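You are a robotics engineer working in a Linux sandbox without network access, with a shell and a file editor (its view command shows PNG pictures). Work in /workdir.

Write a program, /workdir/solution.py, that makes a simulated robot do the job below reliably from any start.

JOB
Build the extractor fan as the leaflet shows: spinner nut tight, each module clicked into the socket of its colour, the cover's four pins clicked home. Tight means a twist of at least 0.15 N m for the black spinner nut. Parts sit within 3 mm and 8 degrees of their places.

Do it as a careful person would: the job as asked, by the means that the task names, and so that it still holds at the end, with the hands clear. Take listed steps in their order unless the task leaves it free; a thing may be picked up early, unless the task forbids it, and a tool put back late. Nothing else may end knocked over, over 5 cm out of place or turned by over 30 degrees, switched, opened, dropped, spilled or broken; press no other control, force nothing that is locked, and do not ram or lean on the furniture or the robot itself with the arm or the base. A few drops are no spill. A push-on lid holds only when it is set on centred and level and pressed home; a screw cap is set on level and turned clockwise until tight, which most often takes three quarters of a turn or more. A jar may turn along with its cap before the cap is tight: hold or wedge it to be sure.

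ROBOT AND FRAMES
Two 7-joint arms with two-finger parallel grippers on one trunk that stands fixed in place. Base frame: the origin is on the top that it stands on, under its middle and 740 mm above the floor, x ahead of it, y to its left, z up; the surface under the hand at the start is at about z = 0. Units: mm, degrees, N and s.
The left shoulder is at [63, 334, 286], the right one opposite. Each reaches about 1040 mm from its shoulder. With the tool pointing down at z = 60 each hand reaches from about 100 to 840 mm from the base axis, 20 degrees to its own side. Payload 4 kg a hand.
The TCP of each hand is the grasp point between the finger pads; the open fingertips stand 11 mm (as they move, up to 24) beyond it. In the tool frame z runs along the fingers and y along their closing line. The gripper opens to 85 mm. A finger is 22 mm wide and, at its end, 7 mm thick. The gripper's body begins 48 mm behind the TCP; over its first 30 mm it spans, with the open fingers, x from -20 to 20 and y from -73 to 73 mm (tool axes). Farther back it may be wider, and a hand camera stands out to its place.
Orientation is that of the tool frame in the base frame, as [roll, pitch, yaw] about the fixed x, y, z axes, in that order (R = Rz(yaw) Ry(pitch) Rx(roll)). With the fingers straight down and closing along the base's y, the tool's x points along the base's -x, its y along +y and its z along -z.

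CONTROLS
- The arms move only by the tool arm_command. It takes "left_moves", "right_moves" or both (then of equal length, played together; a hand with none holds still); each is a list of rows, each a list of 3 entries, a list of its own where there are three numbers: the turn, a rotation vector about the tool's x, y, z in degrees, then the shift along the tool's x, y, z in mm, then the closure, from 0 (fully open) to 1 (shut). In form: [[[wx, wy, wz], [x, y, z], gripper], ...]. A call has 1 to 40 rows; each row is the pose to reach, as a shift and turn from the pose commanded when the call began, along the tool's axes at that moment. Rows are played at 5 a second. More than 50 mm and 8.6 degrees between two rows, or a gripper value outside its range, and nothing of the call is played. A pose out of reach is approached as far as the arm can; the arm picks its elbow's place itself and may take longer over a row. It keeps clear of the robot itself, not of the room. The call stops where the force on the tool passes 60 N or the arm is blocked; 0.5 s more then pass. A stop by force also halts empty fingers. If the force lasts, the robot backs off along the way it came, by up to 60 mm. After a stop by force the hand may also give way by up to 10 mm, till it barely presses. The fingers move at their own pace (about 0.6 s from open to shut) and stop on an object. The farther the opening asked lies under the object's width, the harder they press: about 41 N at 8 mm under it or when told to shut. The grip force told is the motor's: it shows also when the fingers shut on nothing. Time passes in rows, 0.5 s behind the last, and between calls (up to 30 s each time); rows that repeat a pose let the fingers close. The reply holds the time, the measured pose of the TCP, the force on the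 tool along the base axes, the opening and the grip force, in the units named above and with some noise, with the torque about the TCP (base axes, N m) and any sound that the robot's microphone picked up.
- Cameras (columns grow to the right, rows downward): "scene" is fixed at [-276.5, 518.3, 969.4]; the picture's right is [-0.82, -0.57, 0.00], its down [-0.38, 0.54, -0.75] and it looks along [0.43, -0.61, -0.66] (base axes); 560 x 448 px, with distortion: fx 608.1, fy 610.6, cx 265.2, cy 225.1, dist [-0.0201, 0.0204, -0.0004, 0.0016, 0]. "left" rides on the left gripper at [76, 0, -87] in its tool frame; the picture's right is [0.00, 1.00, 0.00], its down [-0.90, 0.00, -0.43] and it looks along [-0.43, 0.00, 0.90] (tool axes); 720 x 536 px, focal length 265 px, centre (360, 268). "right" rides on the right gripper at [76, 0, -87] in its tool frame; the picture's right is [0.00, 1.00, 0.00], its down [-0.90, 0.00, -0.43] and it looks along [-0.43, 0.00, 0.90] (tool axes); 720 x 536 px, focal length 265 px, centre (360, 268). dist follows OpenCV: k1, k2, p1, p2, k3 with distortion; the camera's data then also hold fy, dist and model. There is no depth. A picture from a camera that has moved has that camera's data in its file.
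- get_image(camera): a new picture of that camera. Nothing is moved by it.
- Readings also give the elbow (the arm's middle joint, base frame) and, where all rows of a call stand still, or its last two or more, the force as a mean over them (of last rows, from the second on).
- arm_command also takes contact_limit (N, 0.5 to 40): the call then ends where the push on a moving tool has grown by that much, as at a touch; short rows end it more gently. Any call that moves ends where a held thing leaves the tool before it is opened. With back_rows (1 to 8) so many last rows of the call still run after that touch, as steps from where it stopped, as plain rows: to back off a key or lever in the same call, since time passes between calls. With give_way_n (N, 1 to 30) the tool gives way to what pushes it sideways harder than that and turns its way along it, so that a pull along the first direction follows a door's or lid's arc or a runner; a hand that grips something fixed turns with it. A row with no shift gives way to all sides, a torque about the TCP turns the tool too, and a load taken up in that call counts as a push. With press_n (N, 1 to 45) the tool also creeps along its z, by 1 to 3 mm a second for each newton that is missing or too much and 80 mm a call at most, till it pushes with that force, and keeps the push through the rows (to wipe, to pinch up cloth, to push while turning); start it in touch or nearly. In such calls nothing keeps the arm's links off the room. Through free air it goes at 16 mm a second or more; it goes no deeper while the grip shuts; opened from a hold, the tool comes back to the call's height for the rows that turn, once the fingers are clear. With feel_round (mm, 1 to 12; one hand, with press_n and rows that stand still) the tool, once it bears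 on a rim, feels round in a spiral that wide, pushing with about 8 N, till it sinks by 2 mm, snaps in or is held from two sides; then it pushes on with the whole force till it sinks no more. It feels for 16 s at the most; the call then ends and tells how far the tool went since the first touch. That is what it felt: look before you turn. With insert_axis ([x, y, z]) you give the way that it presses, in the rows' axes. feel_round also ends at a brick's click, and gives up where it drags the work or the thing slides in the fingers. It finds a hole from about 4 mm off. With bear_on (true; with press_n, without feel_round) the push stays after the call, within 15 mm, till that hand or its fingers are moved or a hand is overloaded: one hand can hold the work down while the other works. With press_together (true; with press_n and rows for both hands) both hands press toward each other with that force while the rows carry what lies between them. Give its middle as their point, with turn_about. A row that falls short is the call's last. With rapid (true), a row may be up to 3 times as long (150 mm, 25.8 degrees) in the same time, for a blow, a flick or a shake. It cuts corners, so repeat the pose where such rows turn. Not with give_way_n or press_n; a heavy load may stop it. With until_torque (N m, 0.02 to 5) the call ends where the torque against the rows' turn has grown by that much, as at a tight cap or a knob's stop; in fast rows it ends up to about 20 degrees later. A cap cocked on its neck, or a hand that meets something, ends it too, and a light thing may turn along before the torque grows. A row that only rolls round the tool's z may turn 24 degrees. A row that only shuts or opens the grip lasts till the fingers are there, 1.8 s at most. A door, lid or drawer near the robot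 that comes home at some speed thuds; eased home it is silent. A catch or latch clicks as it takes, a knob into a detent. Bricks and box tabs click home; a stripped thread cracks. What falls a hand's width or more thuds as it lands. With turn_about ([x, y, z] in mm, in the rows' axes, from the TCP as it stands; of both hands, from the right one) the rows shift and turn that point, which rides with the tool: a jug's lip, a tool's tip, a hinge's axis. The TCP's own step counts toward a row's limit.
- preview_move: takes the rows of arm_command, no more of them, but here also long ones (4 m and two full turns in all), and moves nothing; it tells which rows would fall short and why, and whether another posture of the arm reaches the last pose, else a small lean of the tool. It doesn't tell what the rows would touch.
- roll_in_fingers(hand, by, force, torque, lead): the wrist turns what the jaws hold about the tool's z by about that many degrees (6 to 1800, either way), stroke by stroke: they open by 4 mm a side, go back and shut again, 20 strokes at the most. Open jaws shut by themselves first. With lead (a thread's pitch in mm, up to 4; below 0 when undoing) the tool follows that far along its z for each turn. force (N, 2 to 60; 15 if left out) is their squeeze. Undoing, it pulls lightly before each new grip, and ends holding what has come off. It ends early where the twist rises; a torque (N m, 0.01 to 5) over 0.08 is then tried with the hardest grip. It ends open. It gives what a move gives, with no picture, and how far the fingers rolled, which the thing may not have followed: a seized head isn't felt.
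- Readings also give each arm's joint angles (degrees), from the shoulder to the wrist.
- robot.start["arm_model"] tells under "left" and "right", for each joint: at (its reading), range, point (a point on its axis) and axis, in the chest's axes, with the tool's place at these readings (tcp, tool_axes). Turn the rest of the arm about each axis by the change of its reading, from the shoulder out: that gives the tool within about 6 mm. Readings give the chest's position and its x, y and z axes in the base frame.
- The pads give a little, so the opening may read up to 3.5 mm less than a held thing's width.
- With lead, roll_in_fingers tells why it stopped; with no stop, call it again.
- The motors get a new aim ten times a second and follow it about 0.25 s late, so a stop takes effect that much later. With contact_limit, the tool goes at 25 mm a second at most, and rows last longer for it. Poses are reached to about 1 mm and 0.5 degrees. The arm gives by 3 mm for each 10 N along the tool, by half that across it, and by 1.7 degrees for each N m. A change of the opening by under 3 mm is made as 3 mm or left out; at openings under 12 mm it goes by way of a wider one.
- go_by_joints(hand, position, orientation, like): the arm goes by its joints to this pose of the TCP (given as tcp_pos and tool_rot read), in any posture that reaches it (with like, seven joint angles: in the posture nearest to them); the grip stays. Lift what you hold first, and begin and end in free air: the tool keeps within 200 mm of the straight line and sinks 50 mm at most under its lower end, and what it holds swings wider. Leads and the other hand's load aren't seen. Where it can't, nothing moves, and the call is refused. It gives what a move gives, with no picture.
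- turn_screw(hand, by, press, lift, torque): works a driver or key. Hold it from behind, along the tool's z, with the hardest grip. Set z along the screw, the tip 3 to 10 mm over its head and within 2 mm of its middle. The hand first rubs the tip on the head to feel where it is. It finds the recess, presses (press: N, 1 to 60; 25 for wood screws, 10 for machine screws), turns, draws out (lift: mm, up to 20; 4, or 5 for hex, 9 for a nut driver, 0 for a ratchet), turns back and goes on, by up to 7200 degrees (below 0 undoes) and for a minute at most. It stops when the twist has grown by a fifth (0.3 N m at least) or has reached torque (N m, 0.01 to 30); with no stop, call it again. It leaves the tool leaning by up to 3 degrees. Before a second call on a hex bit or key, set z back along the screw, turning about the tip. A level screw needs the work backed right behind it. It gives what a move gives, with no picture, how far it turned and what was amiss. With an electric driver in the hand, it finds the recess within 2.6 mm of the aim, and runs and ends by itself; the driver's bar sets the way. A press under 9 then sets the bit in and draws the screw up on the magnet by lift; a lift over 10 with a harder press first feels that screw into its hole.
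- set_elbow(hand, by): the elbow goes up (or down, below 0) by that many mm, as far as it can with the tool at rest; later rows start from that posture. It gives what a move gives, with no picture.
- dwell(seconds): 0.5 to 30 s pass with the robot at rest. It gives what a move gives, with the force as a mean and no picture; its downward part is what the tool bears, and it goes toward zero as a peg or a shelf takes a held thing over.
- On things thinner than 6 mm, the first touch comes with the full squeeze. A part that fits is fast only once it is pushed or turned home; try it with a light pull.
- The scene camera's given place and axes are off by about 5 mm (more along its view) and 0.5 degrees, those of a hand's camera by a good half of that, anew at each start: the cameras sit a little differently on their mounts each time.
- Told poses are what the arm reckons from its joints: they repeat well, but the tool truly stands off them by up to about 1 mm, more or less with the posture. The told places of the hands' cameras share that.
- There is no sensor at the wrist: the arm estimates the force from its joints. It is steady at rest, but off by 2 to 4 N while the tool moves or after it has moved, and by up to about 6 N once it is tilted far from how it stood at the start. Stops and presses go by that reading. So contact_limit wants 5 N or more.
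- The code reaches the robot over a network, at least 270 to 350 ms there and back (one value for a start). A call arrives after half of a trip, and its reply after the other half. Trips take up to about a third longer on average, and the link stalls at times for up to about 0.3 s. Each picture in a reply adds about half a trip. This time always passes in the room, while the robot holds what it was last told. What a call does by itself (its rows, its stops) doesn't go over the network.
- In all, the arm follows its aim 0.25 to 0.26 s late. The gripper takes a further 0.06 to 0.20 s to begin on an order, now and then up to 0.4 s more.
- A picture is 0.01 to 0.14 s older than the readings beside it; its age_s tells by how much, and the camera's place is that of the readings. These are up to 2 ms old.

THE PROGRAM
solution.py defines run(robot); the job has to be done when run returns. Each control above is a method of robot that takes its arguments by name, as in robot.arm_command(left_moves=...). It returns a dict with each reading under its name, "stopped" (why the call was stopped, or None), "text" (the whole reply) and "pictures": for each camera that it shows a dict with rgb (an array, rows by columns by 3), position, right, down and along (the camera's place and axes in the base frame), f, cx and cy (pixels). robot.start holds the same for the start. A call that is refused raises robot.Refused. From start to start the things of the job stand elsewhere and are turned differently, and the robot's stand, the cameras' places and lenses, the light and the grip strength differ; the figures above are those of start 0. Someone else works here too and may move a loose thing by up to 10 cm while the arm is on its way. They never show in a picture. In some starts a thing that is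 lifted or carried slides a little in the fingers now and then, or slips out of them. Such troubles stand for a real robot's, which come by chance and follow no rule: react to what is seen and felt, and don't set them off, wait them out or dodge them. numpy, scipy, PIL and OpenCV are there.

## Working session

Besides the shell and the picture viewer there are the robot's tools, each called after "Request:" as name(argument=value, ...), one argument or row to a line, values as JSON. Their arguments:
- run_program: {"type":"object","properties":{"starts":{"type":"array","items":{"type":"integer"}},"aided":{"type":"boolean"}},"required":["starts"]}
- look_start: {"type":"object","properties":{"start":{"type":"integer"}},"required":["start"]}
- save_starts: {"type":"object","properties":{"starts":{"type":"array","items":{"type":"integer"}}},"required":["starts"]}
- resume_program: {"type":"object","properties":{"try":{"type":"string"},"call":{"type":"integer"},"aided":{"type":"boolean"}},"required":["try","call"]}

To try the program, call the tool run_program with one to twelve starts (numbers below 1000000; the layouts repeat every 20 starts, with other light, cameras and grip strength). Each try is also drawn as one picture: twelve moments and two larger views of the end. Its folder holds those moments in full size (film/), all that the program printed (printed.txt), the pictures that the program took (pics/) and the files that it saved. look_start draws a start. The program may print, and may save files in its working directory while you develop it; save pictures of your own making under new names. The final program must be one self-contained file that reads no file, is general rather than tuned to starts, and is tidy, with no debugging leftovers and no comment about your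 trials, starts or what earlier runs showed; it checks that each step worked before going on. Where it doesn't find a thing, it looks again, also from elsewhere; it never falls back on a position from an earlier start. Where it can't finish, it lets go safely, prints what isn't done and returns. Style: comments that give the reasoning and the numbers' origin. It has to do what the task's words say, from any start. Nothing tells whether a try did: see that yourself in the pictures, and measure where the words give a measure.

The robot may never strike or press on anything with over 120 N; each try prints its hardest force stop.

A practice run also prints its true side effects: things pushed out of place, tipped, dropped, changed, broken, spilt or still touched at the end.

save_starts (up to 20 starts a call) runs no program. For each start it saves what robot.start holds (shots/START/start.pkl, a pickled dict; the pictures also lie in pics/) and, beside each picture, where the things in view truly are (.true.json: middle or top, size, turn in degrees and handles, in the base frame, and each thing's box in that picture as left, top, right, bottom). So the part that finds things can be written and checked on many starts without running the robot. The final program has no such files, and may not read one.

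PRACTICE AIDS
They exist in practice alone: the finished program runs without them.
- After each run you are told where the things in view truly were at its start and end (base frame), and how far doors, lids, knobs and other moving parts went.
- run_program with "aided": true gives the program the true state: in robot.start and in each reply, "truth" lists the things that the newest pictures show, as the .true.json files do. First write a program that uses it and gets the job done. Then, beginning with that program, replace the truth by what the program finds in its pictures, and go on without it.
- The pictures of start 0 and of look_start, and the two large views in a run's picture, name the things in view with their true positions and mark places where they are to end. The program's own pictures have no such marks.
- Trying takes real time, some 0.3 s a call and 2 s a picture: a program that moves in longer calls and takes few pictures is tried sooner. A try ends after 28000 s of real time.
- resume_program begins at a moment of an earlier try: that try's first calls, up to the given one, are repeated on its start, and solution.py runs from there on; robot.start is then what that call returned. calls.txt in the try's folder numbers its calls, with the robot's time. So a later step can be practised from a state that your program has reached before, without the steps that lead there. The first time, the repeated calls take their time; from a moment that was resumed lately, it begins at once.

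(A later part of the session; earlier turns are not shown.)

```bash
cd /workdir; cat src/5_job.py | sed -n 381,745p
```

```text
    def best_way_down(self, hand):
        """The tool pose that leaves the held part where and how it is easiest to take up again."""
        def cost(way):
            next_grip, _ = self.weigh_grips(part, way @ hand.held, spot)
            return self.awkwardness(hand, way) + min(next_grip, 1000)

        part, spot = hand.load, self.free_spot(hand.load)
        if part.shape is PIN and not part.fallen:       # back into the hole that it came from
            return min((spun(part.pose, yaw) @ inv(hand.held) for yaw in range(0, 360, 15)), key=cost)
        return min(self.ways_down(part, hand.held, spot), key=cost)

    # ---- taking and leaving

    def take(self, part, view):
        """Grips a part that a view has just shown, and lifts it. Gives the hand that holds it."""
        hand, grip, width = self.best_grip(part)
        self.make_way(self.other(hand), self.housing[:3, 3])
        within = inv(part.pose) @ grip
        hover = (apply(part.pose, part.shape.corners)[:, 2].max() + 15
                 - apply(grip, np.vstack(finger_corners(width)))[:, 2].min())
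        hand.closure = 1 - (width + SPARE) / 85
        self.travel(hand, raised(grip, hover), wary=part.upset)     # it may have fallen into a corner
        views, others = [view, hand.look()], self.things(but=part)
        shape, axes = part.shape, frame(apply(part.pose, part.middle))
        if shape is PIN and not part.fallen:
            shape, others = PIN_IN_RACK, [thing for thing in others if thing[0] not in (RACK, COVER)]
        match = fit(shape, part.pose, views, (3, 3, 1, 0, 0, 5), others=others, axes=axes)
        if match.support < GOOD - 0.2:      # from so near, glare and the hand's shadow take some edges
            raise Setback(f'the {part.name} is no longer where it was seen')
        part.pose = fit(shape, match.pose, views[1:], (1, 1, 0, 0, 0, 2), (3, 2), others, axes).pose
        grip = part.pose @ within
        hand.move(raised(grip, hover - 8), pace=6)
        # The tips must pass the middle of a round thing that lies on its side, or it squirts out.
        hand.lower(hand.pose[2, 3] - grip[2, 3] + 4 * (part.fallen and part.round), TOUCH, pace=4)
        part.upset = True
        if hand.pose[2, 3] > grip[2, 3] + 3:
            hand.balked.append(grip)
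            raise Setback(f'the fingers met something over the {part.name}')
        hand.open_to(0)
        if abs(hand.width - width) > GIVE:
            raise Setback(f'the fingers closed on {hand.width:.0f} mm, not on the {part.name}')
        hand.load, hand.held, hand.heard = part, inv(hand.pose) @ part.pose, ''
        hand.held[1, 3] = 0     # the jaws have centred it
        # From the board, it is first drawn a little away from whatever made the grip lopsided.
        standing = part.shape is not PIN and not part.fallen and part.pose[2, 3] < self.level + 5
        aside = 0.4 * standing * (grip - part.pose)[:2, 3]
        hand.move(*(frame((*aside, up)) @ hand.aim for up in (5, 22)), pace=6)
        return hand

    def let_go(self, hand):
        part = hand.load
        part.pose = hand.pose @ hand.held
        hand.open_to(hand.width + SPARE)
        hand.rise(part.height - part.grip + 22)

    def set_down(self, hand):
        self.travel(hand, raised(self.best_way_down(hand), 22))
        hand.lower(27, TOUCH)
        self.let_go(hand)

    # ---- setting a part in

    def check_load(self, hand, view):
        """Measures how the part lies in the fingers now: it may have slid or swung between the pads."""
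        def fitted(leeway, reaches):
            return fit(part.shape, guess, [view], (*leeway, twist), reaches, self.things(but=part), pads)

        part, guess = hand.load, hand.pose @ hand.held
        pads = tool_pose(apply(hand.pose, (0, 0, tip_length(hand.width) - 4)), yaw_of(hand.pose))
        twist = 0 if not part.period else 5 if part.round else 1
        match = fitted((0.5, 0.5, 0.4, 0, 0), (3, 2))
        # One picture can't tell lower from farther ahead, but things slide down, not sideways or up.
        slid = fitted((0.4, 0.4, 2, 0, 0), (9, 6, 4, 2.5, 2))
        if slid.pose[2, 3] < guess[2, 3] - 1.5 and slid.support > match.support - 0.05:
            match = slid
        # A part that stood upright was gripped just as planned, so a swing needs strong evidence.
        swung = fitted((3, 0.5, 3, 0.5, 5), (14, 9, 6, 4, 2.5, 2))
        if swung.support > match.support + (0 if part.fallen else 0.4):
            match = swung
        if match.support > GOOD:    # else, as with the black nut in shade, touch has to tell
            hand.held = inv(hand.pose) @ match.pose

    def set_in(self, hand):
        """Carries the held part to its place and lowers it until it rests there."""
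        def goal(height):
            return raised(self.ways_in(part, hand.held)[way], height)

        def height():
            return (inv(self.place(part)) @ hand.pose @ hand.held)[2, 3]

        part = hand.load
        way = np.argmin([self.awkwardness(hand, raised(pose, part.loose))
                         for pose in self.ways_in(part, hand.held)])
        self.travel(hand, goal(part.entry + 14))
        for aside in [(0, 0), (0, 0), (1, 0), (-1, 0), (0, 1), (0, -1)]:
            for over in (6, 3):
                view = hand.look()
                self.check_load(hand, view)
                if part is not self.cover:      # the cover hides the housing, which was measured just before
                    self.track(view)
                hand.move(frame((*aside, 0)) @ goal(part.entry + over), pace=6)
            hand.lower(height() - part.loose + 5, TOUCH)
            if part.loose + 2 < height() < (part.entry + part.loose) / 2:
                hand.lower(height() - part.loose + 10, 15)      # it is deep in its guide, but sticks
            if height() < part.loose + 2.5:
                return
            hand.rise(part.entry + 10 - height(), pace=6)
        raise Setback(f'the {part.name} does not go in')

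    def press(self, part):
        """Presses a part home with shut fingertips, harder each time, until it has clicked."""
        def goal(yaw, lean):
            # Pressed a little toward the middle, the housing can't tip off its blocks.
            top = apply(self.housing, (*np.multiply(part.home[:2], 0.98), part.home[2] + part.height))
            return tool_pose(top, yaw, lean) @ frame((0, 0, -tip_length(0)))

        def cost(hand, yaw, lean):
            return hand.strain(goal(yaw, lean)) + lean + norm(hand.pose[:2, 3] - self.housing[:2, 3]) / 400

        def proud():
            return hand.pose[2, 3] - goal(*posture)[2, 3]

        def push(force):
            hand.lower(proud() + 0.7 * force, force)    # the arm gives by up to 0.6 mm for each newton
            return part.clicked or 'snap' in hand.heard

        ways = product(self.hands, yaw_of(self.housing) + np.arange(0, 360, 90), (0, 5))
        hand, *posture = min(ways, key=lambda way: cost(*way))
        hand.closure, hand.heard = 1.0, ''
        self.travel(hand, raised(goal(*posture), part.loose + 15))
        self.track(hand.look())
        hand.move(raised(goal(*posture), part.loose + 4), pace=6)
        if not any(push(force) for force in (22, 31, 40)):
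            hand.play([hand.aim] * 10, press_n=45)
            hand.play([raised(hand.aim, 30)] * 2)   # so much of the way back only takes the push off
        elif proud() > 1.5:     # the click can come 2 mm before the part is seated
            push(25)
        part.clicked |= 'snap' in hand.heard
        part.pose = self.place(part)
        hand.rise(25)
        return hand

    # ---- the nut

    def run_down(self, hand):
        """Screws the held nut nearly home; a tight one would take the loose housing along."""
        if norm(hand.held[:2, 3]) > 3 or abs(lean_against(hand.held)) > 5:
            self.let_go(hand)       # it can be rolled only about the tool's axis, so it is gripped anew
            yaw = hand.bearing(self.housing[:3, 3]) + 180
            self.travel(hand, self.nut_grip(yaw, self.nut.loose + 20))
            hand.move(self.nut_grip(yaw, self.nut.loose), pace=6)
        self.nut.pose = raised(self.place(self.nut), 1.3)
        hand.roll((self.nut.loose - 0.9) / THREAD_PITCH * 360)
        hand.open_to(44)
        hand.rise(45)

    def true_up(self, hand):
        """Turns the impeller back into line by its hub."""
        impeller = self.impeller
        turned = wrap(yaw_of(impeller.pose) - yaw_of(self.housing), impeller.period)
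        hub = apply(self.place(impeller), (0, 0, impeller.grip + tip_length(32)))
        hand.closure = 1 - 48 / 85
        self.travel(hand, raised(tool_pose(hub, hand.bearing(hub) + 180), 40))
        hand.lower(40, TOUCH, pace=4)
        hand.open_to(0)
        hand.move(spun(hand.aim, turned))       # the tool's z points down
        hand.open_to(48)
        hand.rise(45)

    def side_of(self, pose):
        """The bearing from the shaft to the body of a gripper at a pose."""
        return bearing(apply(pose, (0, 0, -100)) - self.housing[:3, 3])

    def post_grip(self, hand):
        """How a hand best holds the housing, in its frame: by a post, leaning away from the shaft."""
        def grip(post, askew):
            # At two thirds of the post's height, the lower corners of the fingers clear the plate.
            return tool_pose((*post, 24), bearing(post) + 180 + askew, 38) @ frame((0, 0, -12))

        def cost(post, askew):
            # Straight from outside and on its own side, it leaves the other hand the most room.
            pose = self.housing @ grip(post, askew)
            return hand.strain(pose) + (abs(askew) + abs(wrap(self.side_of(pose) - 90 * hand.outward))) / 10

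        return grip(*min(product(POSTS, range(-45, 46, 5)), key=lambda way: cost(*way)))

    def hold_housing(self, hand, grip):
        hand.closure = 1 - 36 / 85
        self.travel(hand, self.housing @ grip @ frame((0, 0, -60)), alone=False)
        self.track(hand.look())
        hand.move(self.housing @ grip @ frame((0, 0, -20)), pace=10)
        hand.move(self.housing @ grip, pace=6)
        hand.open_to(0)
        if abs(hand.width - 2 * POST_RADIUS) > GIVE:
            raise Setback('the post was not caught')

    def nut_grip(self, yaw, height):
        """The tool's pose on the nut while that stands so high over its place."""
        top = apply(self.place(self.nut), (0, 0, self.nut.grip + max(height, 1) + tip_length(26)))
        return tool_pose(top, yaw)

    @contextmanager
    def over_nut(self, hand, height, turned=0):
        """Sets a hand over the nut and has the other hold the housing meanwhile. Gives the hand's yaw."""
        holder = self.other(hand)
        hold = self.post_grip(holder)
        # All through a stroke from here, the camera is away from the holder's side.
        yaw = self.side_of(self.housing @ hold) - STROKE / 2 - turned
        hand.closure = 1 - 44 / 85
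        self.travel(hand, raised(self.nut_grip(yaw, height), 70))
        self.hold_housing(holder, hold)
        self.track(hand.look())
        hand.move(raised(self.nut_grip(yaw, height), 20), pace=10)
        yield yaw
        self.nut.pose = self.place(self.nut)
        hand.open_to(44)
        hand.rise(45)
        self.withdraw(holder)
        self.make_way(holder, self.housing[:3, 3])

    def tighten(self, hand):
        """Turns the nut, stroke by stroke, until it is tight."""
        height, tight = self.misfit(self.nut)[1], 0
        with self.over_nut(hand, height) as yaw:
            for _ in range(int((height + 3) / THREAD_PITCH * 360 / STROKE)):
                hand.move(self.nut_grip(yaw, height), pace=6)
                # 0.4 N m leaves a margin over the 0.15 asked for; a second stop shows that it holds.
                tight = tight + 1 if hand.roll(STROKE, torque=0.4) else 0
                height -= THREAD_PITCH * STROKE / 360
                if tight == 2:
                    break
        if not tight:
            raise Setback('the nut did not come tight')

    def slacken(self, hand):
        """Undoes the nut by one stroke; that takes a firm grip and more twist than it was tightened with."""
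        with self.over_nut(hand, 0, turned=STROKE) as yaw:
            hand.move(self.nut_grip(yaw, 0), pace=6)
            hand.roll(-STROKE, force=40, torque=1)

    def fasten_nut(self):
        """Tightens the nut with the impeller in line, for it clamps the impeller as that then stands."""
        def out_of_line():
            self.impeller.pose = self.housing @ self.impeller.seat
            self.inspect(hand, self.nut, self.impeller)
            return self.misfit(self.impeller)[2]

        hand = min(self.hands, key=lambda one: one.strain(self.nut_grip(-90 * one.outward - STROKE / 2, 0)))
        for attempt in range(3):
            if attempt:
                self.slacken(hand)
            if out_of_line() > 3:
                self.true_up(hand)
            self.tighten(hand)
            turn = out_of_line()
            if turn < 5.5:      # the motor's play in its seat may add 2.5 degrees
                return
        print(f'The impeller stays {turn:.0f} degrees out of line.')

    # ---- the whole

    def bring(self, part, afresh):
        """Brings a part to its place. One that is there is left, unless afresh and it is still loose."""
        if part is self.cover and not part.upset:
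            self.track(self.look_at(self.housing[:3, 3], 200, self.hands[1]))
        view = self.sight(part)
        aside, height, turn = self.misfit(part)
        fast = part.loose and height < part.loose - 1.5     # pulling it would lift the whole fan
        if aside < 3 and height < part.loose + 2.5 and turn < 8 and (fast or not afresh):
            return self.hands[0]
        hand = self.take(part, view)
        if not part.goes_in(hand.held):
            raise Setback(f'the {part.name} has to be turned over first')
        self.set_in(hand)
        if part is self.nut:
            self.run_down(hand)
            return hand
        if part.loose and not part.fallen:
            hand.lower(part.loose + 8, 15)      # well within what the fingers hold by friction
        part.clicked = part.loose > 0 and 'snap' in hand.heard
        self.let_go(hand)
        return hand

    def fit_part(self, part, afresh):
        """Brings a part, fastens it and makes sure of it: by its click, or else by sight."""
        hand = None if part.clicked else self.bring(part, afresh)
        if part is self.nut:
            self.fasten_nut()
        elif part.loose:
            hand = self.press(part)
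        if not part.clicked:
            if part is not self.nut:    # that has just been measured
                self.inspect(hand, part)
            aside, height, turn = self.misfit(part)
            off = np.hypot(aside, height)
            if off > 2.3 or turn > 6:       # a margin on the 3 mm and 8 degrees asked for
                raise Setback(f'the {part.name} sits {off:.1f} mm and {turn:.0f} degrees off')
        part.seat = inv(self.housing) @ part.pose
        if part is self.cover:      # from here on its holes stand for the posts
            part.seat = spun(frame(part.home), yaw_of(part.seat) - wrap(yaw_of(part.seat), 180))
            self.housing = part.pose @ inv(part.seat)

    def withdraw(self, hand):
        """Lets an empty hand out of whatever it has come against."""
        if hand.closure == 1 and hand.width > 3:
            hand.open_to(hand.width + 20)
        if hand.pose[2, 3] < self.level + PLATE_HEIGHT + BUILT_HEIGHT + 30:
            with suppress(Balk):    # where the arm can't go that far back, it can still go up
                hand.move(hand.pose @ frame((0, 0, -60)), pace=10)

    def recover(self):
        """Frees both hands after a setback and makes sure of the housing."""
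        for hand in self.hands:
            if not hand.load:
                self.withdraw(hand)
        for hand in sorted(self.hands, key=lambda hand: hand.load is not None):
            hand.unwind()
            if hand.load:
                self.set_down(hand)
        cover = self.cover
        if cover.seat is None and cover.pose is not None and norm((cover.pose - self.housing)[:2, 3]) < 120:
            return      # it hides the housing
        try:
            self.track(self.look_at(self.housing[:3, 3], 230), leeway=12)
        except Setback:
            self.find_housing()

    def persist(self, name, step):
        """Tries a step, which is told the attempt's number, until it works. Tells whether it did."""
        for attempt in range(ATTEMPTS):
            try:
                if attempt and self.board is not None:
                    self.recover()
                step(attempt)
                return True
            except Setback as setback:
                print(f'{name}: {setback}')
        return False

    def clear_hands(self):
        for hand in self.hands:
            if hand.load:
                self.set_down(hand)
            self.withdraw(hand)
        for hand in self.hands:
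            self.make_way(hand, self.housing[:3, 3])

    def build(self):
        if self.persist('survey', lambda attempt: self.survey()):
            for part in self.parts:
                if not self.persist(part.name, lambda attempt: self.fit_part(part, attempt % 2 == 0)):
                    break
                print(f'{part.name}: fitted')
            self.persist('clearing the hands', lambda attempt: self.clear_hands())
        left = [part.name for part in self.parts if part.seat is None]
        print(f'Not fitted: {", ".join(left)}.' if left else 'The fan is built.')


def run(robot):
    Job(robot).build()
```

```bash
cd /workdir; cat src/1_geometry.py src/2_kit.py; cat dev/hook.py
```

```text
"""Builds the extractor fan: motor, impeller, nut, four modules, cover, four pins.

Every part is found by its colour, measured by fitting its outline to the hand cameras' pictures,
measured again in the fingers just over its place, and set in by touch. Lengths are in mm, angles
in degrees; a pose is a 4 x 4 matrix in the base frame unless said otherwise.
"""
from contextlib import contextmanager, suppress
from dataclasses import dataclass, replace
from itertools import combinations, product

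import cv2
import numpy as np
from numpy.linalg import inv, norm
from scipy.spatial import ConvexHull
from scipy.spatial.transform import Rotation


class Setback(Exception):
    """A step didn't work out; it may be tried again."""


class Balk(Setback):
    """An arm didn't get to where it was sent."""


# ------------------------------------------------------------------------------------- geometry

def frame(shift=(0, 0, 0), turn=(0, 0, 0)):
    """The pose of a shift and a rotation vector."""
    pose = np.eye(4)
    pose[:3, :3] = Rotation.from_rotvec(np.array(turn, float), degrees=True).as_matrix()
    pose[:3, 3] = shift
    return pose


def turn_of(pose):
    return Rotation.from_matrix(pose[:3, :3]).as_rotvec(degrees=True)


def apply(pose, points):
    return np.asarray(points, float) @ pose[:3, :3].T + pose[:3, 3]


def spun(pose, angle):
    """The pose turned about its own z."""
    return pose @ frame(turn=(0, 0, angle))


def raised(pose, height):
    return frame((0, 0, height)) @ pose


def bearing(vector):
    return np.degrees(np.arctan2(vector[1], vector[0]))


def yaw_of(pose):
    """The turn about the vertical, read off the y axis, which stays level when a tool leans."""
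    return bearing(pose[:3, 1]) - 90


def tilt_of(pose):
    return np.degrees(np.arccos(np.clip(pose[2, 2], -1, 1)))


def wrap(angle, period=360):
    return (angle + period / 2) % period - period / 2


def near(pose, other, distance, angle):
    between = inv(pose) @ other
    return norm(between[:3, 3]) < distance and norm(turn_of(between)) < angle


def ramp(value, low, high):
    return np.clip((value - low) / (high - low), 0, 1)


def box(length, width, bottom, top, bevel=0.0):
    return np.array([(i * (length / 2 - a), j * (width / 2 - b), z)
                     for i, j in product((-1, 1), repeat=2)
                     for a, b, c in ((0, bevel, bevel), (bevel, 0, bevel), (bevel, bevel, 0))
                     for z in (bottom + c, top - c)])


def lathe(profile, at=(0, 0), sides=24):
    """The corners of a round body, from (radius, height) pairs."""
    return np.array([(at[0] + r * np.cos(a), at[1] + r * np.sin(a), z) for r, z in profile
                     for a in np.arange(sides) * 2 * np.pi / sides])


def disc(radius, height, at=(0, 0)):
    """A thin disc, to stand for a hole or for the sheen on a flat top."""
    return lathe([(radius, height), (radius, height + 0.05)], at)


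class Shape:
    """A body made of convex pieces, each given as (stuff, corners)."""

    def __init__(self, pieces):
        self.stuff = np.array([stuff for stuff, _ in pieces])
        self.corners = np.vstack([corners for _, corners in pieces])
        planes, edges, owner, self.first = [], [], [], []
        for piece, (_, corners) in enumerate(pieces):
            hull = ConvexHull(corners)
            self.first.append(sum(map(len, planes)))
            planes.append(np.unique(hull.equations.round(5), axis=0))
            for face, side in product(range(len(hull.simplices)), range(3)):
                other = hull.neighbors[face, side]
                normals = hull.equations[[face, other], :3]
                if face < other and norm(normals[0] - normals[1]) > 1e-4:
                    edges.append([*corners[np.delete(hull.simplices[face], side)], *normals])
                    owner.append(piece)
        self.planes, self.edges, self.owner = np.vstack(planes), np.array(edges), np.array(owner)

    def gap(self, points):
        """How near the nearest of the points comes (a lower bound; below 0 inside)."""
        beyond = points @ self.planes[:, :3].T + self.planes[:, 3]
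        return np.maximum.reduceat(beyond, self.first, axis=1).min()

    def cast(self, eye, points):
        """For the rays from eye to points: the share of the way to the first hit, and its stuff."""
        rate = (points - eye) @ self.planes[:, :3].T
        rate[abs(rate) < 1e-9] = 1e-9
        way = -(self.planes[:, :3] @ eye + self.planes[:, 3]) / rate
        enter = np.maximum.reduceat(np.where(rate < 0, way, 0), self.first, axis=1)
        leave = np.minimum.reduceat(np.where(rate > 0, way, np.inf), self.first, axis=1)
        enter[enter >= leave] = np.inf
        return enter.min(1), self.stuff[enter.argmin(1)]

    def outline(self, eye, spacing):
        """Points on the pieces' silhouettes, spacing radians apart, with outward normals and stuff."""
        a, b, one, other = self.edges.transpose(1, 0, 2)
        rim = (((eye - a) * one).sum(1) > 0) != (((eye - a) * other).sum(1) > 0)
        a, b, away, owner = a[rim], b[rim], (one + other)[rim], self.owner[rim]
        out = np.cross(b - a, a - eye)
        size = np.maximum(norm(out, axis=1), 1e-9)
        out *= (np.sign((out * away).sum(1)) / size)[:, None]
        span = size / ((a - eye) ** 2).sum(1)
        stops = np.arange(spacing / 2, span.sum() - 1e-9, spacing)
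        edge = np.searchsorted(span.cumsum(), stops)
        share = (span.cumsum()[edge] - stops) / span[edge]
        return a[edge] + share[:, None] * (b - a)[edge], out[edge], self.stuff[owner[edge]]


# -------------------------------------------------------------------------------------- the kit
# The sizes were measured on the parts from several camera views. The housing's frame lies in the
# middle of its plate's top; a part's frame lies in the middle of its foot.

SOCKETS = {'red': (-58, -56), 'green': (58, -56), 'orange': (-58, 56), 'blue': (58, 56)}
POSTS = [(66, 0), (0, 66), (-66, 0), (0, -66)]
PLATE_HEIGHT = 44       # of the plate's top over the work board, on its two blocks
SOCKET_HEIGHT = 7.4
POST_RADIUS, POST_HEIGHT = 7.5, 36
COVER_TOP = 42
BUILT_HEIGHT = 61       # nothing stands higher over the plate than a pin that is not yet pressed
THREAD_PITCH = 1.25


def housing_shape():
    ring = lathe([(1, 0)], sides=16)
    duct, edge = 46 * ring, 80 * ring / abs(ring).max(1, keepdims=True)
    pieces = [('plain', np.array([rim[j] + (0, 0, z) for rim in (duct, edge) for j in (k - 1, k)
                                  for z in (-3, 0)])) for k in range(16)]       # the plate
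    pieces += [('plain', box(43, 43, -43, -26))]                                # the motor's seat
    pieces += [('plain', box(124, 26, -PLATE_HEIGHT, -3) + (0, y, 0)) for y in (-67, 67)]
    wall = [(23.7, 29.6, 0), (23.7, 29.6, SOCKET_HEIGHT), (20.6, 26.6, SOCKET_HEIGHT),
            (19, 25, 6.6), (19, 25, 0)]
    signs = [(1, 1), (-1, 1), (-1, -1), (1, -1), (1, 1)]
    for (colour, (x, y)), side in product(SOCKETS.items(), range(4)):
        pieces.append((colour, np.array([(x + i * length / 2, y + j * width / 2, z)
                                         for length, width, z in wall for i, j in signs[side:side + 2]])))
    pieces += [('plain', lathe([(POST_RADIUS, 0), (POST_RADIUS, POST_HEIGHT)], post, 12)) for post in POSTS]
    return Shape(pieces)


def impeller_shape():
    rim = [(14, 7), (36.8, 13.7), (38.8, 13.4), (40.3, 11.7), (43.1, 0.5)]
    blade = apply(frame((0, 0, 5.9), (17.5, 0, 0)),
                  [(r, side * half, z) for r, half in rim for side in (-1, 1) for z in (-0.8, 0.8)])
    return Shape([('teal', lathe([(16, 0), (16, 23)])), ('hole', disc(4.25, 23))]
                 + [('teal', apply(frame(turn=(0, 0, 30 + 60 * k)), blade)) for k in range(6)])


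HOUSING = housing_shape()
IMPELLER = impeller_shape()
MOTOR = Shape([('black', box(36, 36, 0, 20, 0.3)), ('orange', lathe([(16.3, 20), (16.3, 29)])),
               ('steel', lathe([(10.1, 29), (10.1, 33)])),
               ('steel', lathe([(4, 33), (4, 64.5), (3, 65.5)], sides=12))])
NUT = Shape([('black', lathe([(13, 0), (13, 11.5), (9, 16)])), ('sheen', disc(9, 16))])
COVER = Shape([('white', box(167.2, 167.2, 0, COVER_TOP)), ('plain', lathe([(17, COVER_TOP), (17, 57)]))]
              + [('hole', disc(4, COVER_TOP, post)) for post in POSTS])
PIN = Shape([('grey', lathe([(9, 18), (9, 26.2), (7.3, 28)])),
             ('grey', lathe([(1.8, 0), (3, 3), (3, 18)], sides=12))])
# Where the stem is if a pin that is taken for an upright one really stands on its head.
UPTURNED_STEM = Shape([('grey', lathe([(3, 28), (3, 43), (1.8, 46)], sides=12))])
RACK = Shape([('plain', box(175, 26, 0, 19.7))])
PIN_IN_RACK = Shape([('grey', lathe([(9, 18), (9, 26.2), (7.3, 28)])), ('plain', lathe([(14, 0), (14, 18)]))])


@dataclass(eq=False)
class Part:
    name: str
    shape: Shape
    patches: list       # what it is searched by, as (colour, radius, height); its own colour first
    period: float       # it looks the same after this turn; 0 if round
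    grip: float         # the fingertips' height over its foot when it is held from above
    waist: float        # where they cross its axis when it is held aslant, having fallen over
    widths: tuple       # its width there: one if round, else along its y and its x
    home: tuple         # its place in the housing's frame
    entry: float        # so far over its place it meets what guides it
    loose: float = 0    # so far over its place it stops until it is screwed or pressed home
    pose: np.ndarray = None     # where it was last seen
    upset: bool = False         # it has been handled, so it needn't stand on the board any more
    clicked: bool = False
    seat: np.ndarray = None     # once it is fitted: its pose in the housing's frame

    @property
    def colour(self):
        return self.patches[0][0]

    @property
    def height(self):
        return self.shape.corners[:, 2].max()

    @property
    def middle(self):
        return 0, 0, self.patches[0][2]

    @property
    def round(self):
        """Whether it is round where it is held."""
        return len(self.widths) == 1

    @property
    def fallen(self):
        return tilt_of(self.pose) > 25

    def goes_in(self, held):
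        """Whether it can be set in as it is held. A pin can't be stood up first, so it goes in aslant."""
        return not self.fallen or (self.shape is PIN and abs(lean_against(held)) < 60)


def kit():
    """The parts in the leaflet's order."""
    parts = [Part('motor', MOTOR, [('orange', 20, 26), ('steel', 10, 33)], 90, 36.5, 50, (8,),
                  (0, 0, -40), 14),
             Part('impeller', IMPELLER, [('teal', 34, 10)], 60, 14, 18, (32,), (0, 0, -7), 33),
             Part('nut', NUT, [('black', 13, 10), ('steel', 13, 10)], 0, 2.6, 7, (26,), (0, 0, 16), 10, 7)]
    parts += [Part(f'{colour} module', Shape([(colour, box(18, 24, 0, 26, 0.6))]), [(colour, 14, 15)],
                   180, 12, 15, (24, 18), (*at, 0), SOCKET_HEIGHT, 6.3) for colour, at in SOCKETS.items()]
    parts += [Part('cover', COVER, [('white', 83, COVER_TOP)], 180, 44.5, 52, (34,), (0, 0, -3), 39)]
    parts += [Part(f'pin {number}', PIN, [('grey', 9, 24)], 0, 19.5, 21, (18,), (*post, 23), 16, 10)
              for number, post in enumerate(POSTS, 1)]
    return parts




# ======== development only
import re as _re, pickle as _pk, time as _t, traceback as _tb, inspect as _in
_LOG=[];_CUR=[];_run=run;_fit=fit
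def _load(d):
    import glob,os
    d='/workdir/runs/'+d;L=_pk.load(open(d+'/x_log.pkl','rb'))
    fs=iter([f for f in sorted(glob.glob(d+'/pics/*.png'),key=lambda f:int(os.path.basename(f).split('_')[0])) if not os.path.basename(f).startswith('000')])
    for m,kw,rep in L[1:]:
        for c,p in rep['pictures'].items():
            if 'file' not in p: p['file']=next(fs)
    return L
_print=print;_TXT=[]
def print(*a,**k):
    if not _RESUME or len(_LOG)>_RESUME[1]:
        t=' '.join(map(str,a));_TXT.append(t)
        if not t.startswith(('#',' ')) and not t.endswith(': fitted'): _print(f'[{len(_LOG)-1}]',t)
class _Rec:
    def __init__(s,r):
        s.r=r;s.start=r.start;s.Refused=r.Refused;s.n=0;s.old=[]
        if _RESUME:
            s.old=_load(_RESUME[0])[:_RESUME[1]+1];s.start=s.old[0][2]
        _LOG.append(('start',{},s.start))
    def __getattr__(s,k):
        def f(**kw):
            if s.n+1<len(s.old):
                s.n+=1;m,_,rep=s.old[s.n];assert m==k,('diverged',s.n,m,k)
                for p in rep['pictures'].values(): p['rgb']=cv2.imread(p['file'])[...,::-1].copy()
                _LOG.append((k,kw,rep));return rep
            rep=_inject(s.r,k,kw);_LOG.append((k,kw,rep));s.n+=1
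            if k!='get_image':
                a=kw.get('hand') or ('left' if 'left_moves' in kw else 'right')
                who=[x.function for x in _in.stack(0)[1:7] if x.function not in('play','call')]
                extra=' '.join(l for l in rep['text'].split('\n') if not l.startswith(('left_','right_','chest','time_s','left joints','right joints')))
                extra=_re.sub(r'(left|right) joints allow a turn.*?\]','',extra).strip()
                extra=_re.sub(r'stops so far.*? N','',extra).replace('the force on the tool changed by as much as was asked','touch').replace("; the commanded pose now lies on the row's line, as far along as the tool got",'')
                print(f"#{s.n} {rep['time_s']} {a[0]} {'<'.join(who[:3])} {rep[a+'_tcp_pos']} y{wrap(rep[a+'_tool_rot'][2]+180):.0f} w{rep[a+'_grip_width']} F{rep[a+'_wrist_force']} q{[round(x) for x in rep[a+'_joint angles']]} {kw.get('contact_limit','')} {extra[:200]}")
            else:
                for t in rep.get('truth') or []:
                    if _CUR and _CUR[-1] in t['name'].split() and t.get('centre') and (_CUR[-1]!='pin' or t['centre'][2] not in(25,90)): print('      true',t['name'][:12],t['centre'],'yaw',t.get('yaw'),'tilt',t.get('tilt'))
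            return rep
        return f
_DROP={};_JOB=[];_ji=Job.__init__
def _init(self,r): _JOB.append(self);_ji(self,r)
Job.__init__=_init
def _inject(r,k,kw):
    """recovery practice: open the fingers after so many carried rows"""
    if k=='arm_command' and len(kw)==1:
        (key,rows),=kw.items();h=_JOB[0].hands[key[0]=='r']
        if h.load and h.load.name in _DROP and rows[0][2]>0.99:
            left=_DROP[h.load.name];_DROP[h.load.name]-=len(rows)
            if left<len(rows):
                del _DROP[h.load.name];o=max(0,1-(h.width+10)/85)
                rep=r.arm_command(**{key:rows[:left]+[[a,b,o] for a,b,_ in (rows+rows[-1:]*4)[left:left+3]]})
                rep=r.arm_command(**{key:[[[0,0,0],[0,0,0],1.0]]*5})
                print('drop',h.load.name,'at',np.round(rep[h.side+'_tcp_pos']))
                return {**rep,'stopped':'the held thing left the tool'}
    return getattr(r,k)(**kw)
def _name(sh):
    return next((k for k,v in globals().items() if v is sh),sh.stuff[0])
def fit(shape,pose,views,*a,**k):
    m=_fit(shape,pose,views,*a,**k);who=_in.stack(0)[1].function
    if who not in('recognise','make_out'):
        print(f"   fit {who} {_name(shape)} n{len(_LOG)-1} sup {m.support:.2f} shown {m.shown:.2f} at {m.pose[:3,3].round(1)} yaw {yaw_of(m.pose):.1f} tilt {tilt_of(m.pose):.1f} moved {(m.pose[:3,3]-pose[:3,3]).round(1)}",
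              *([m.mount[:3,3].round(1),turn_of(m.mount).round(2)] if k.get('mount') else []))
    return m
_rec=Job.recognise
def _recognise(self,view,part,*a,**k):
    r=_rec(self,view,part,*a,**k)
    if r is not None: print(f"   recognised {part.name} n{len(_LOG)-1} at {r[:3,3].round(1)} yaw {yaw_of(r):.1f} tilt {tilt_of(r):.0f}")
    return r
Job.recognise=_recognise
_mo=Job.make_out
def _make_out(self,views,part,region):
    s,r=_mo(self,views,part,region)
    print(f"   made out {part.name} n{len(_LOG)-1} score {s:.2f}",*([] if r is None else [apply(r,(0,0,part.height/2)).round(1),f"tilt {tilt_of(r):.0f} axis {bearing(r[:3,2]):.0f}"]))
    return s,r
Job.make_out=_make_out
_fp=Job.fit_part
def _fit_part(self,part,*a):
    _CUR.append(part.name.split()[0]);return _fp(self,part,*a)
Job.fit_part=_fit_part
def run(robot):
    t=_t.time();r=_Rec(robot)
    try: _run(r)
    except Exception: print(_tb.format_exc()[-900:])
    finally:
        _pk.dump([(k,kw,{**rep,'pictures':{c:{a:b for a,b in p.items() if a!='rgb'} for c,p in rep['pictures'].items()}}) for k,kw,rep in _LOG],open('x_log.pkl','wb'))
        print('real',round(_t.time()-t),'cpu',round(_t.process_time()),'fitted',sum(x.endswith(': fitted') for x in _TXT));open('log.txt','w').write('\n'.join(_TXT)+'\n')
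```

```bash
cd /workdir; cat src/3_seeing.py
```

```text
# --------------------------------------------------------------------------------------- seeing
# Colours are compared as logarithms of red, green and blue, so that brightness drops out.

# Directions of the strong colours in the plane (log red/green, log green/blue).
HUES = {'red': (1, 0), 'brown': (0.92, 0.39), 'orange': (0.72, 0.69), 'green': (-0.64, 0.77),
        'teal': (-1, 0), 'blue': (-0.47, -0.88)}

# For each stuff, mixes of the log colours; at its outline at least one of them falls outward,
# whether the brown board, wood, white plastic, a dark slot or the impeller lies behind.
CUES = {'red': [(1, -1, 0)], 'orange': [(1, 0, -1)], 'green': [(-0.5, 1, -0.5)], 'blue': [(-1, 0, 1)],
        'teal': [(-1, 1, 0)], 'white': [(0.4, 0.4, 0.5)], 'steel': [(-1, 0, 1)],
        'black': [(-1.5, 0, 0.5), (-1, 0, 1), (0.7, -1, 0)],
        'grey': [(-1.2, -0.3, 0.6), (-1, 0, 1), (0.15, 0.15, 0.15)],
        'hole': [(-0.7, -0.7, -0.7)], 'sheen': [(0.7, 0.7, 0.7)]}

# Pictures are searched as plan views of the table in front of the robot, in cells of 2 mm.
CELL, PLAN_CORNER, PLAN_SIZE = 2.0, np.array([60.0, -800.0]), (330, 700)
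FINGER_ROW = 292        # the fingers fill a hand camera's picture from this row down


def to_cell(xy):
    return (np.asarray(xy)[..., :2] - PLAN_CORNER) / CELL


def plan_value(plan, xy):
    column, row = np.clip(to_cell(xy), 0, np.subtract(PLAN_SIZE, 1)).astype(int)
    return plan[..., row, column]


def to_place(cell):
    return np.asarray(cell) * CELL + PLAN_CORNER


PLAN_PLACES = to_place(np.stack(np.meshgrid(*map(np.arange, PLAN_SIZE)), -1))


def blur(plan, sigma):
    return cv2.GaussianBlur(np.float32(plan), (0, 0), sigma / CELL)


def peaks(plan, least, count):
    """The places of a plan's highest local peaks."""
    plan = np.float32(plan)
    rows, columns = np.nonzero((plan >= cv2.dilate(plan, np.ones((9, 9)))) & (plan > least))
    return [to_place((columns[k], rows[k])) for k in np.argsort(-plan[rows, columns])[:count]]


class View:
    """A hand camera's picture. hides lists what rides in front of it, as (shape, pose)."""

    def __init__(self, picture, mount, hides):
        self.rgb = np.asarray(picture['rgb'], np.float32)
        self.focal = picture['f']
        self.centre = np.array([picture['cx'], picture['cy']]) - 0.5
        told = frame(picture['position'])
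        told[:3, :3] = Rotation.from_matrix(
            np.transpose([picture['right'], picture['down'], picture['along']])).as_matrix()
        self.pose, self.hides = told @ mount, hides
        self.tint = np.zeros(3, np.float32)

    def pixels(self, points):
        seen = apply(inv(self.pose), points)
        return self.focal * seen[..., :2] / np.maximum(seen[..., 2:], 1e-3) + self.centre

    def sample(self, pixels):
        pixels = np.float32(pixels)
        return cv2.remap(self.rgb, pixels[..., 0], pixels[..., 1], cv2.INTER_LINEAR,
                         borderMode=cv2.BORDER_REPLICATE)

    def logs(self, rgb):
        return np.log(rgb + 12) - self.tint     # the 12 keeps the grain in black parts small

    def plan(self, level):
        """The log colours on a level plane, and which of its cells the picture shows."""
        pixels = self.pixels(np.dstack([PLAN_PLACES, np.full(PLAN_SIZE[::-1], level)]))
        shown = ((pixels > 0) & (pixels < (self.rgb.shape[1] - 1, FINGER_ROW))).all(-1)
        return self.logs(self.sample(np.clip(pixels, -1, 1e4))), shown

    def visible_outline(self, shape, pose, others):
        """The shape's outline as far as it shows: points, outward normals, stuff, and its share."""
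        eye = apply(inv(pose), self.pose[:3, 3])
        points, out, stuff = shape.outline(eye, 2 / self.focal)
        out = out * norm(points - eye, axis=1, keepdims=True) / self.focal    # one pixel long
        keep = np.isin(stuff, list(CUES)) & (shape.cast(eye, points - 0.6 * out)[1] == stuff)
        for beyond in (0.3, 1.5):
            way, behind = shape.cast(eye, points + beyond * out)
            keep &= np.isinf(way) | ((way > 0.97) & (behind != stuff))
        whole = max(keep.sum(), 1)
        points, out, stuff = apply(pose, points[keep]), out[keep] @ pose[:3, :3].T, stuff[keep]
        pixels = self.pixels(points)
        keep = ((pixels > 4) & (pixels < np.subtract(self.rgb.shape[1::-1], 5))).all(1)
        for (other, where), side in product([*others, *self.hides], (-2, 2)):
            back = inv(where)
            way, behind = other.cast(apply(back, self.pose[:3, 3]), apply(back, points + side * out))
            keep &= np.isinf(way) | ((way > 0.99) & (behind != stuff) & (behind != 'hole'))
        return points[keep], out[keep], stuff[keep], keep.sum() / whole

    def shows_colour(self, shape, pose, others, colour):
        """Whether a shape has its own colour just inside its outline."""
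        points, out, stuff, _ = self.visible_outline(shape, pose, others)
        inside = (points - 2 * out)[stuff == colour]
        if len(inside) == 0:
            return False
        return np.median(likeness(self.logs(self.sample(self.pixels(inside)[None])), colour)) > 0.14

    def edges(self, points, out, stuff, reach):
        """Searches across an outline, reach pixels each way, for the edge in the picture.

        Gives the edge's offset in pixels, whether it is a clear one, and how the outline moves
        across itself in pixels for each mm that its point moves.
        """
        pixels = self.pixels(points)
        ray = points - self.pose[:3, 3]
        along = self.pixels(points + 0.01 * np.cross(ray, out)) - pixels
        along /= norm(along, axis=1, keepdims=True)
        across = along[:, ::-1] * (1, -1)
        across *= np.sign(((self.pixels(points + out) - pixels) * across).sum(1, keepdims=True))
        steps = np.arange(-reach - 2, reach + 2.01, 0.5)
        line = pixels[:, None] + steps[:, None] * across[:, None]
        profile = sum(self.sample(line + k * along[:, None]) for k in (-1, 0, 1)) / 3
        cue = np.einsum('psc,pkc->psk', self.logs(profile), [(CUES[name] * 3)[:3] for name in stuff])
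        fall = (cue[:, 2:-6] - cue[:, 6:-2]).max(2)
        best = (fall * (1 - 0.4 * (steps[4:-4] / reach) ** 2)).argmax(1)
        each = np.arange(len(points))
        # A blurred edge lies where the two colours beside it mix half and half.
        window = profile[each[:, None], best[:, None] + np.arange(9)]
        window -= window[:, -2:].mean(1, keepdims=True)
        step = window[:, :2].mean(1)
        inside = np.einsum('psc,pc->ps', window, step) / np.maximum((step ** 2).sum(1), 1)[:, None]
        offset = steps[best + 4] + 0.5 * (np.clip(inside, 0, 1).sum(1) - 4.5)
        slope = np.column_stack([across * self.focal, -(across * (pixels - self.centre)).sum(1)])
        slope = slope @ self.pose[:3, :3].T / (ray @ self.pose[:3, 2])[:, None]
        return offset, fall[each, best] > 0.08, slope


def likeness(logs, colour):
    """How strongly log colours lean toward a named colour; 0 for other colours."""
    warm, yellow = logs[..., 0] - logs[..., 1], logs[..., 1] - logs[..., 2]
    if colour not in HUES:      # black and grey have less colour than the board, which has 0.22
        return np.maximum(0.3 - np.hypot(warm, yellow), 0)
    a, b = HUES[colour]
    return np.maximum(a * warm + b * yellow - 1.2 * abs(a * yellow - b * warm), 0)


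@dataclass
class Match:
    pose: np.ndarray
    support: float      # the share of the visible outline that lies on edges, in the worst view
    overall: float      # the same over all views
    shown: float        # the share of the outline that is visible, in the best view
    mount: np.ndarray   # the correction to the camera's mount, if one was asked for


def fit(shape, pose, views, leeway, reaches=(6, 4, 2.5, 2), others=(), axes=None, mount=0):
    """Moves a shape until its outline lies on the pictures' edges (robust Gauss-Newton).

    leeway is how far the pose may be off: three shifts and three turns, along axes (a pose; else
    the shape's own). mount is the same for the camera's mount. others may hide the shape.
    """
    def levers(points, slope, about):
        turning = np.radians(np.cross(points - about[:3, 3], slope))
        return np.hstack([slope @ about[:3, :3], turning @ about[:3, :3]])

    # The 13th unknown is the third of a pixel by which blur and glare swell or shrink an outline.
    stiffness = np.maximum(np.r_[leeway, np.ones(6) * mount, 0.3], 1e-4) ** -2.0
    pivot = np.eye(4) if axes is None else inv(pose) @ axes
    moved, correction = np.zeros(13), np.eye(4)
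    for reach in reaches:
        found, shown = [], 0
        for number, view in enumerate(views):
            points, out, stuff, share = view.visible_outline(shape, pose, others)
            if len(points) >= 10:
                offsets, clear, slope = view.edges(points, out, stuff, reach)
                ones = np.ones(len(points))
                rows = np.c_[levers(points, slope, pose @ pivot), -levers(points, slope, view.pose), ones]
                # Neighbouring points err alike, so a view counts as 80 points at the most.
                found.append((rows, offsets, clear * min(1, 80 / len(points)), stuff, number * ones))
                shown = max(shown, share)
        if not found:
            return Match(pose, 0, 0, 0, correction)
        rows, offsets, trust, stuff, source = map(np.concatenate, zip(*found))
        step = np.zeros(13)
        for scale in np.geomspace(reach / 2, 0.4, 8):
            weighted = rows.T * (trust / (1 + ((offsets - rows @ step) / scale) ** 2))
            step = np.linalg.solve(weighted @ rows + np.diag(stiffness),
                                   weighted @ offsets - stiffness * moved)
        moved[:12] += step[:12]
        pose = pose @ pivot @ frame(step[:3], step[3:6]) @ inv(pivot)
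        shift = frame(step[6:9], step[9:12])
        correction = correction @ shift
        for view in views:
            view.pose = view.pose @ shift
    agrees = (trust > 0) & (abs(offsets - rows @ step) < 1)
    counts = agrees | (stuff != 'sheen')    # a sheen depends on the light and may be missing
    support = min(agrees[source == k].sum() / max(counts[source == k].sum(), 1) for k in set(source))
    return Match(pose, support, agrees.sum() / max(counts.sum(), 1), shown, correction)


def spot_pattern(marks, least, level):
    """The pose at which each of several plans answers at its own offset; marks are (plan, offset)."""
    pose = None
    for yaw in range(0, 360, 4):
        score = np.inf
        for plan, at in marks:
            x, y, _ = apply(frame(turn=(0, 0, yaw)), (*at, 0)) / CELL
            score = np.minimum(score, np.roll(plan, (-round(y), -round(x)), (0, 1)))
        if score.max() > least:
            least, pose = score.max(), frame((*peaks(score, 0, 1)[0], level), (0, 0, yaw))
    return pose


def spot_housing(view, level):
    """Rough poses of the housing, from its four coloured sockets or, as glare may bleach one, any three."""
    logs, shown = view.plan(level + SOCKET_HEIGHT / 2)
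    marks = []
    for colour, at in SOCKETS.items():
        # The top-hat keeps the sockets' thin walls and drops wide patches such as the board.
        walls = cv2.morphologyEx(blur(likeness(logs, colour), 1.5), cv2.MORPH_TOPHAT, np.ones((7, 7)))
        marks.append((blur(walls * shown, 9), at))
    poses = (spot_pattern(some, 0.004, level) for some in (marks, *combinations(marks, 3)))
    return (pose for pose in poses if pose is not None)


def spot_cover(view, level):
    """A rough pose of the cover, from its four holes; the louvres run along its y."""
    logs, shown = view.plan(level + COVER_TOP)
    bright = blur(logs.mean(2), 1)
    ring = cv2.circle(np.zeros((9, 9), np.uint8), (4, 4), 4, 1)
    spots = blur(cv2.dilate((cv2.erode(bright, ring) - bright) * shown, np.ones((3, 3))), 2)
    pose = spot_pattern([(spots, at) for at in POSTS], 0.1, level)
    if pose is None:
        return None
    lines = np.array([[(x, y, COVER_TOP) for x in range(-40, 41)] for y in (-30, 30)])
    return max((pose, spun(pose, 90)),
               key=lambda way: view.sample(view.pixels(apply(way, lines))).std(1).sum())


def spot_board(views, level):
    """Places all over the brown work board."""
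    brown = 0
    for view in views:
        logs, shown = view.plan(level)
        brown = np.maximum(brown, blur(likeness(logs, 'brown') * shown, 4))
    _, labels, sizes, _ = cv2.connectedComponentsWithStats(np.uint8(brown > 0.08))
    if len(sizes) < 2:
        raise Setback('the board was not found')
    return PLAN_PLACES[labels == 1 + sizes[1:, cv2.CC_STAT_AREA].argmax()]


def patches_in(view, colour, radius, level):
    """A plan of a level that is high where a view shows a patch of a colour and radius."""
    logs, shown = view.plan(level)
    if colour in ('grey', 'steel'):     # cooler than the wood, board or coil around it
        like = 2 * (logs[..., 2] - logs[..., 0])
    elif colour == 'dark':              # the closing wipes out the slots between the cover's louvres
        like = -2 * cv2.morphologyEx(logs.mean(2), cv2.MORPH_CLOSE, np.ones((5, 5)))
    else:   # The board has a likeness of 0.1 to several colours; with the cap, glare hardly matters.
        like = ramp(likeness(logs, colour), 0.12, 0.3)
    sigma = 0.7 * radius
    (yy, xy), (_, xx) = map(np.gradient, np.gradient(blur(like * shown, sigma) / (blur(shown, sigma) + 1e-3)))
    # The lesser curvature is high on a patch, but not along an edge or a line.
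    curvature = (-(xx + yy) / 2 - np.hypot((xx - yy) / 2, xy)) * (sigma / CELL) ** 2
    return blur(curvature.clip(0) * shown, radius / 2)


def spot_part(view, part, level, region):
    """Rough poses at which the part may stand on a level, within a region of the plan."""
    if part.shape is COVER:
        return [pose for pose in [spot_cover(view, level)] if pose is not None]
    turns = np.arange(0, part.period, 30 if part.period > 60 else 20) if part.period else [0]
    spots = [at for colour, radius, height in part.patches
             for at in peaks(patches_in(view, colour, radius, level + height) * region, 0.02, 10)]
    return [frame((*at, level), (0, 0, yaw)) for at in spots for yaw in turns]


def spot_fallen(views, part, levels, region, ground):
    """Rough poses at which a part may lie, any way up, where two views at least show a patch like it.

    region and ground are plans: where to search, and above which height.
    """
    colour, radius, height = part.patches[0]
    spots = []
    for cue in [colour] + ['dark'] * (colour not in HUES):      # on grey or white, it has no other
        answers = np.array([np.sort([patches_in(view, cue, radius, level) for view in views], axis=0)[-2]
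                            * (level > ground + 5) for level in levels])
        spots += [(*at, levels[plan_value(answers, at).argmax()])
                  for at in peaks(answers.max(0) * region, 0.02, 10)]
    rests = [(yaw, slant, 0) for slant in (0, 180) for yaw in np.arange(0, part.period or 1, 30)]
    if part.height > radius:    # a round part lies level or on its thin end, a module on either side
        rests += product(range(0, 360, 30), *(([90, 70], [0]) if part.round else ([90], [0, 90])))
    return [frame(at, (0, 0, yaw)) @ spun(frame(turn=(0, slant, 0)), spin) @ frame((0, 0, -height))
            for at in spots for yaw, slant, spin in rests]


def lettering(views, part, pose):
    """1 if the face that is taken for a module's top bears the white lettering, -1 if it is blank, else 0."""
    face = apply(pose, [[(x, y, part.height) for y in range(-8, 9)] for x in (-6, -1.5, 0, 1.5, 6)])
    verdict = 0
    for view in views:
        sight = view.pose[:3, 3] - face[2, 8]
        facing = sight @ pose[:3, 2] / norm(sight)
        weakest = view.logs(view.sample(view.pixels(face))).min(2)
        # The white lifts the weakest colour along the face's middle by 0.2 or more.
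        if facing > 0.25 and weakest[1:4].mean() - weakest[[0, 4]].mean(1).max() > 0.12:
            return 1
        if facing > 0.4:
            verdict = -1
    return verdict
```

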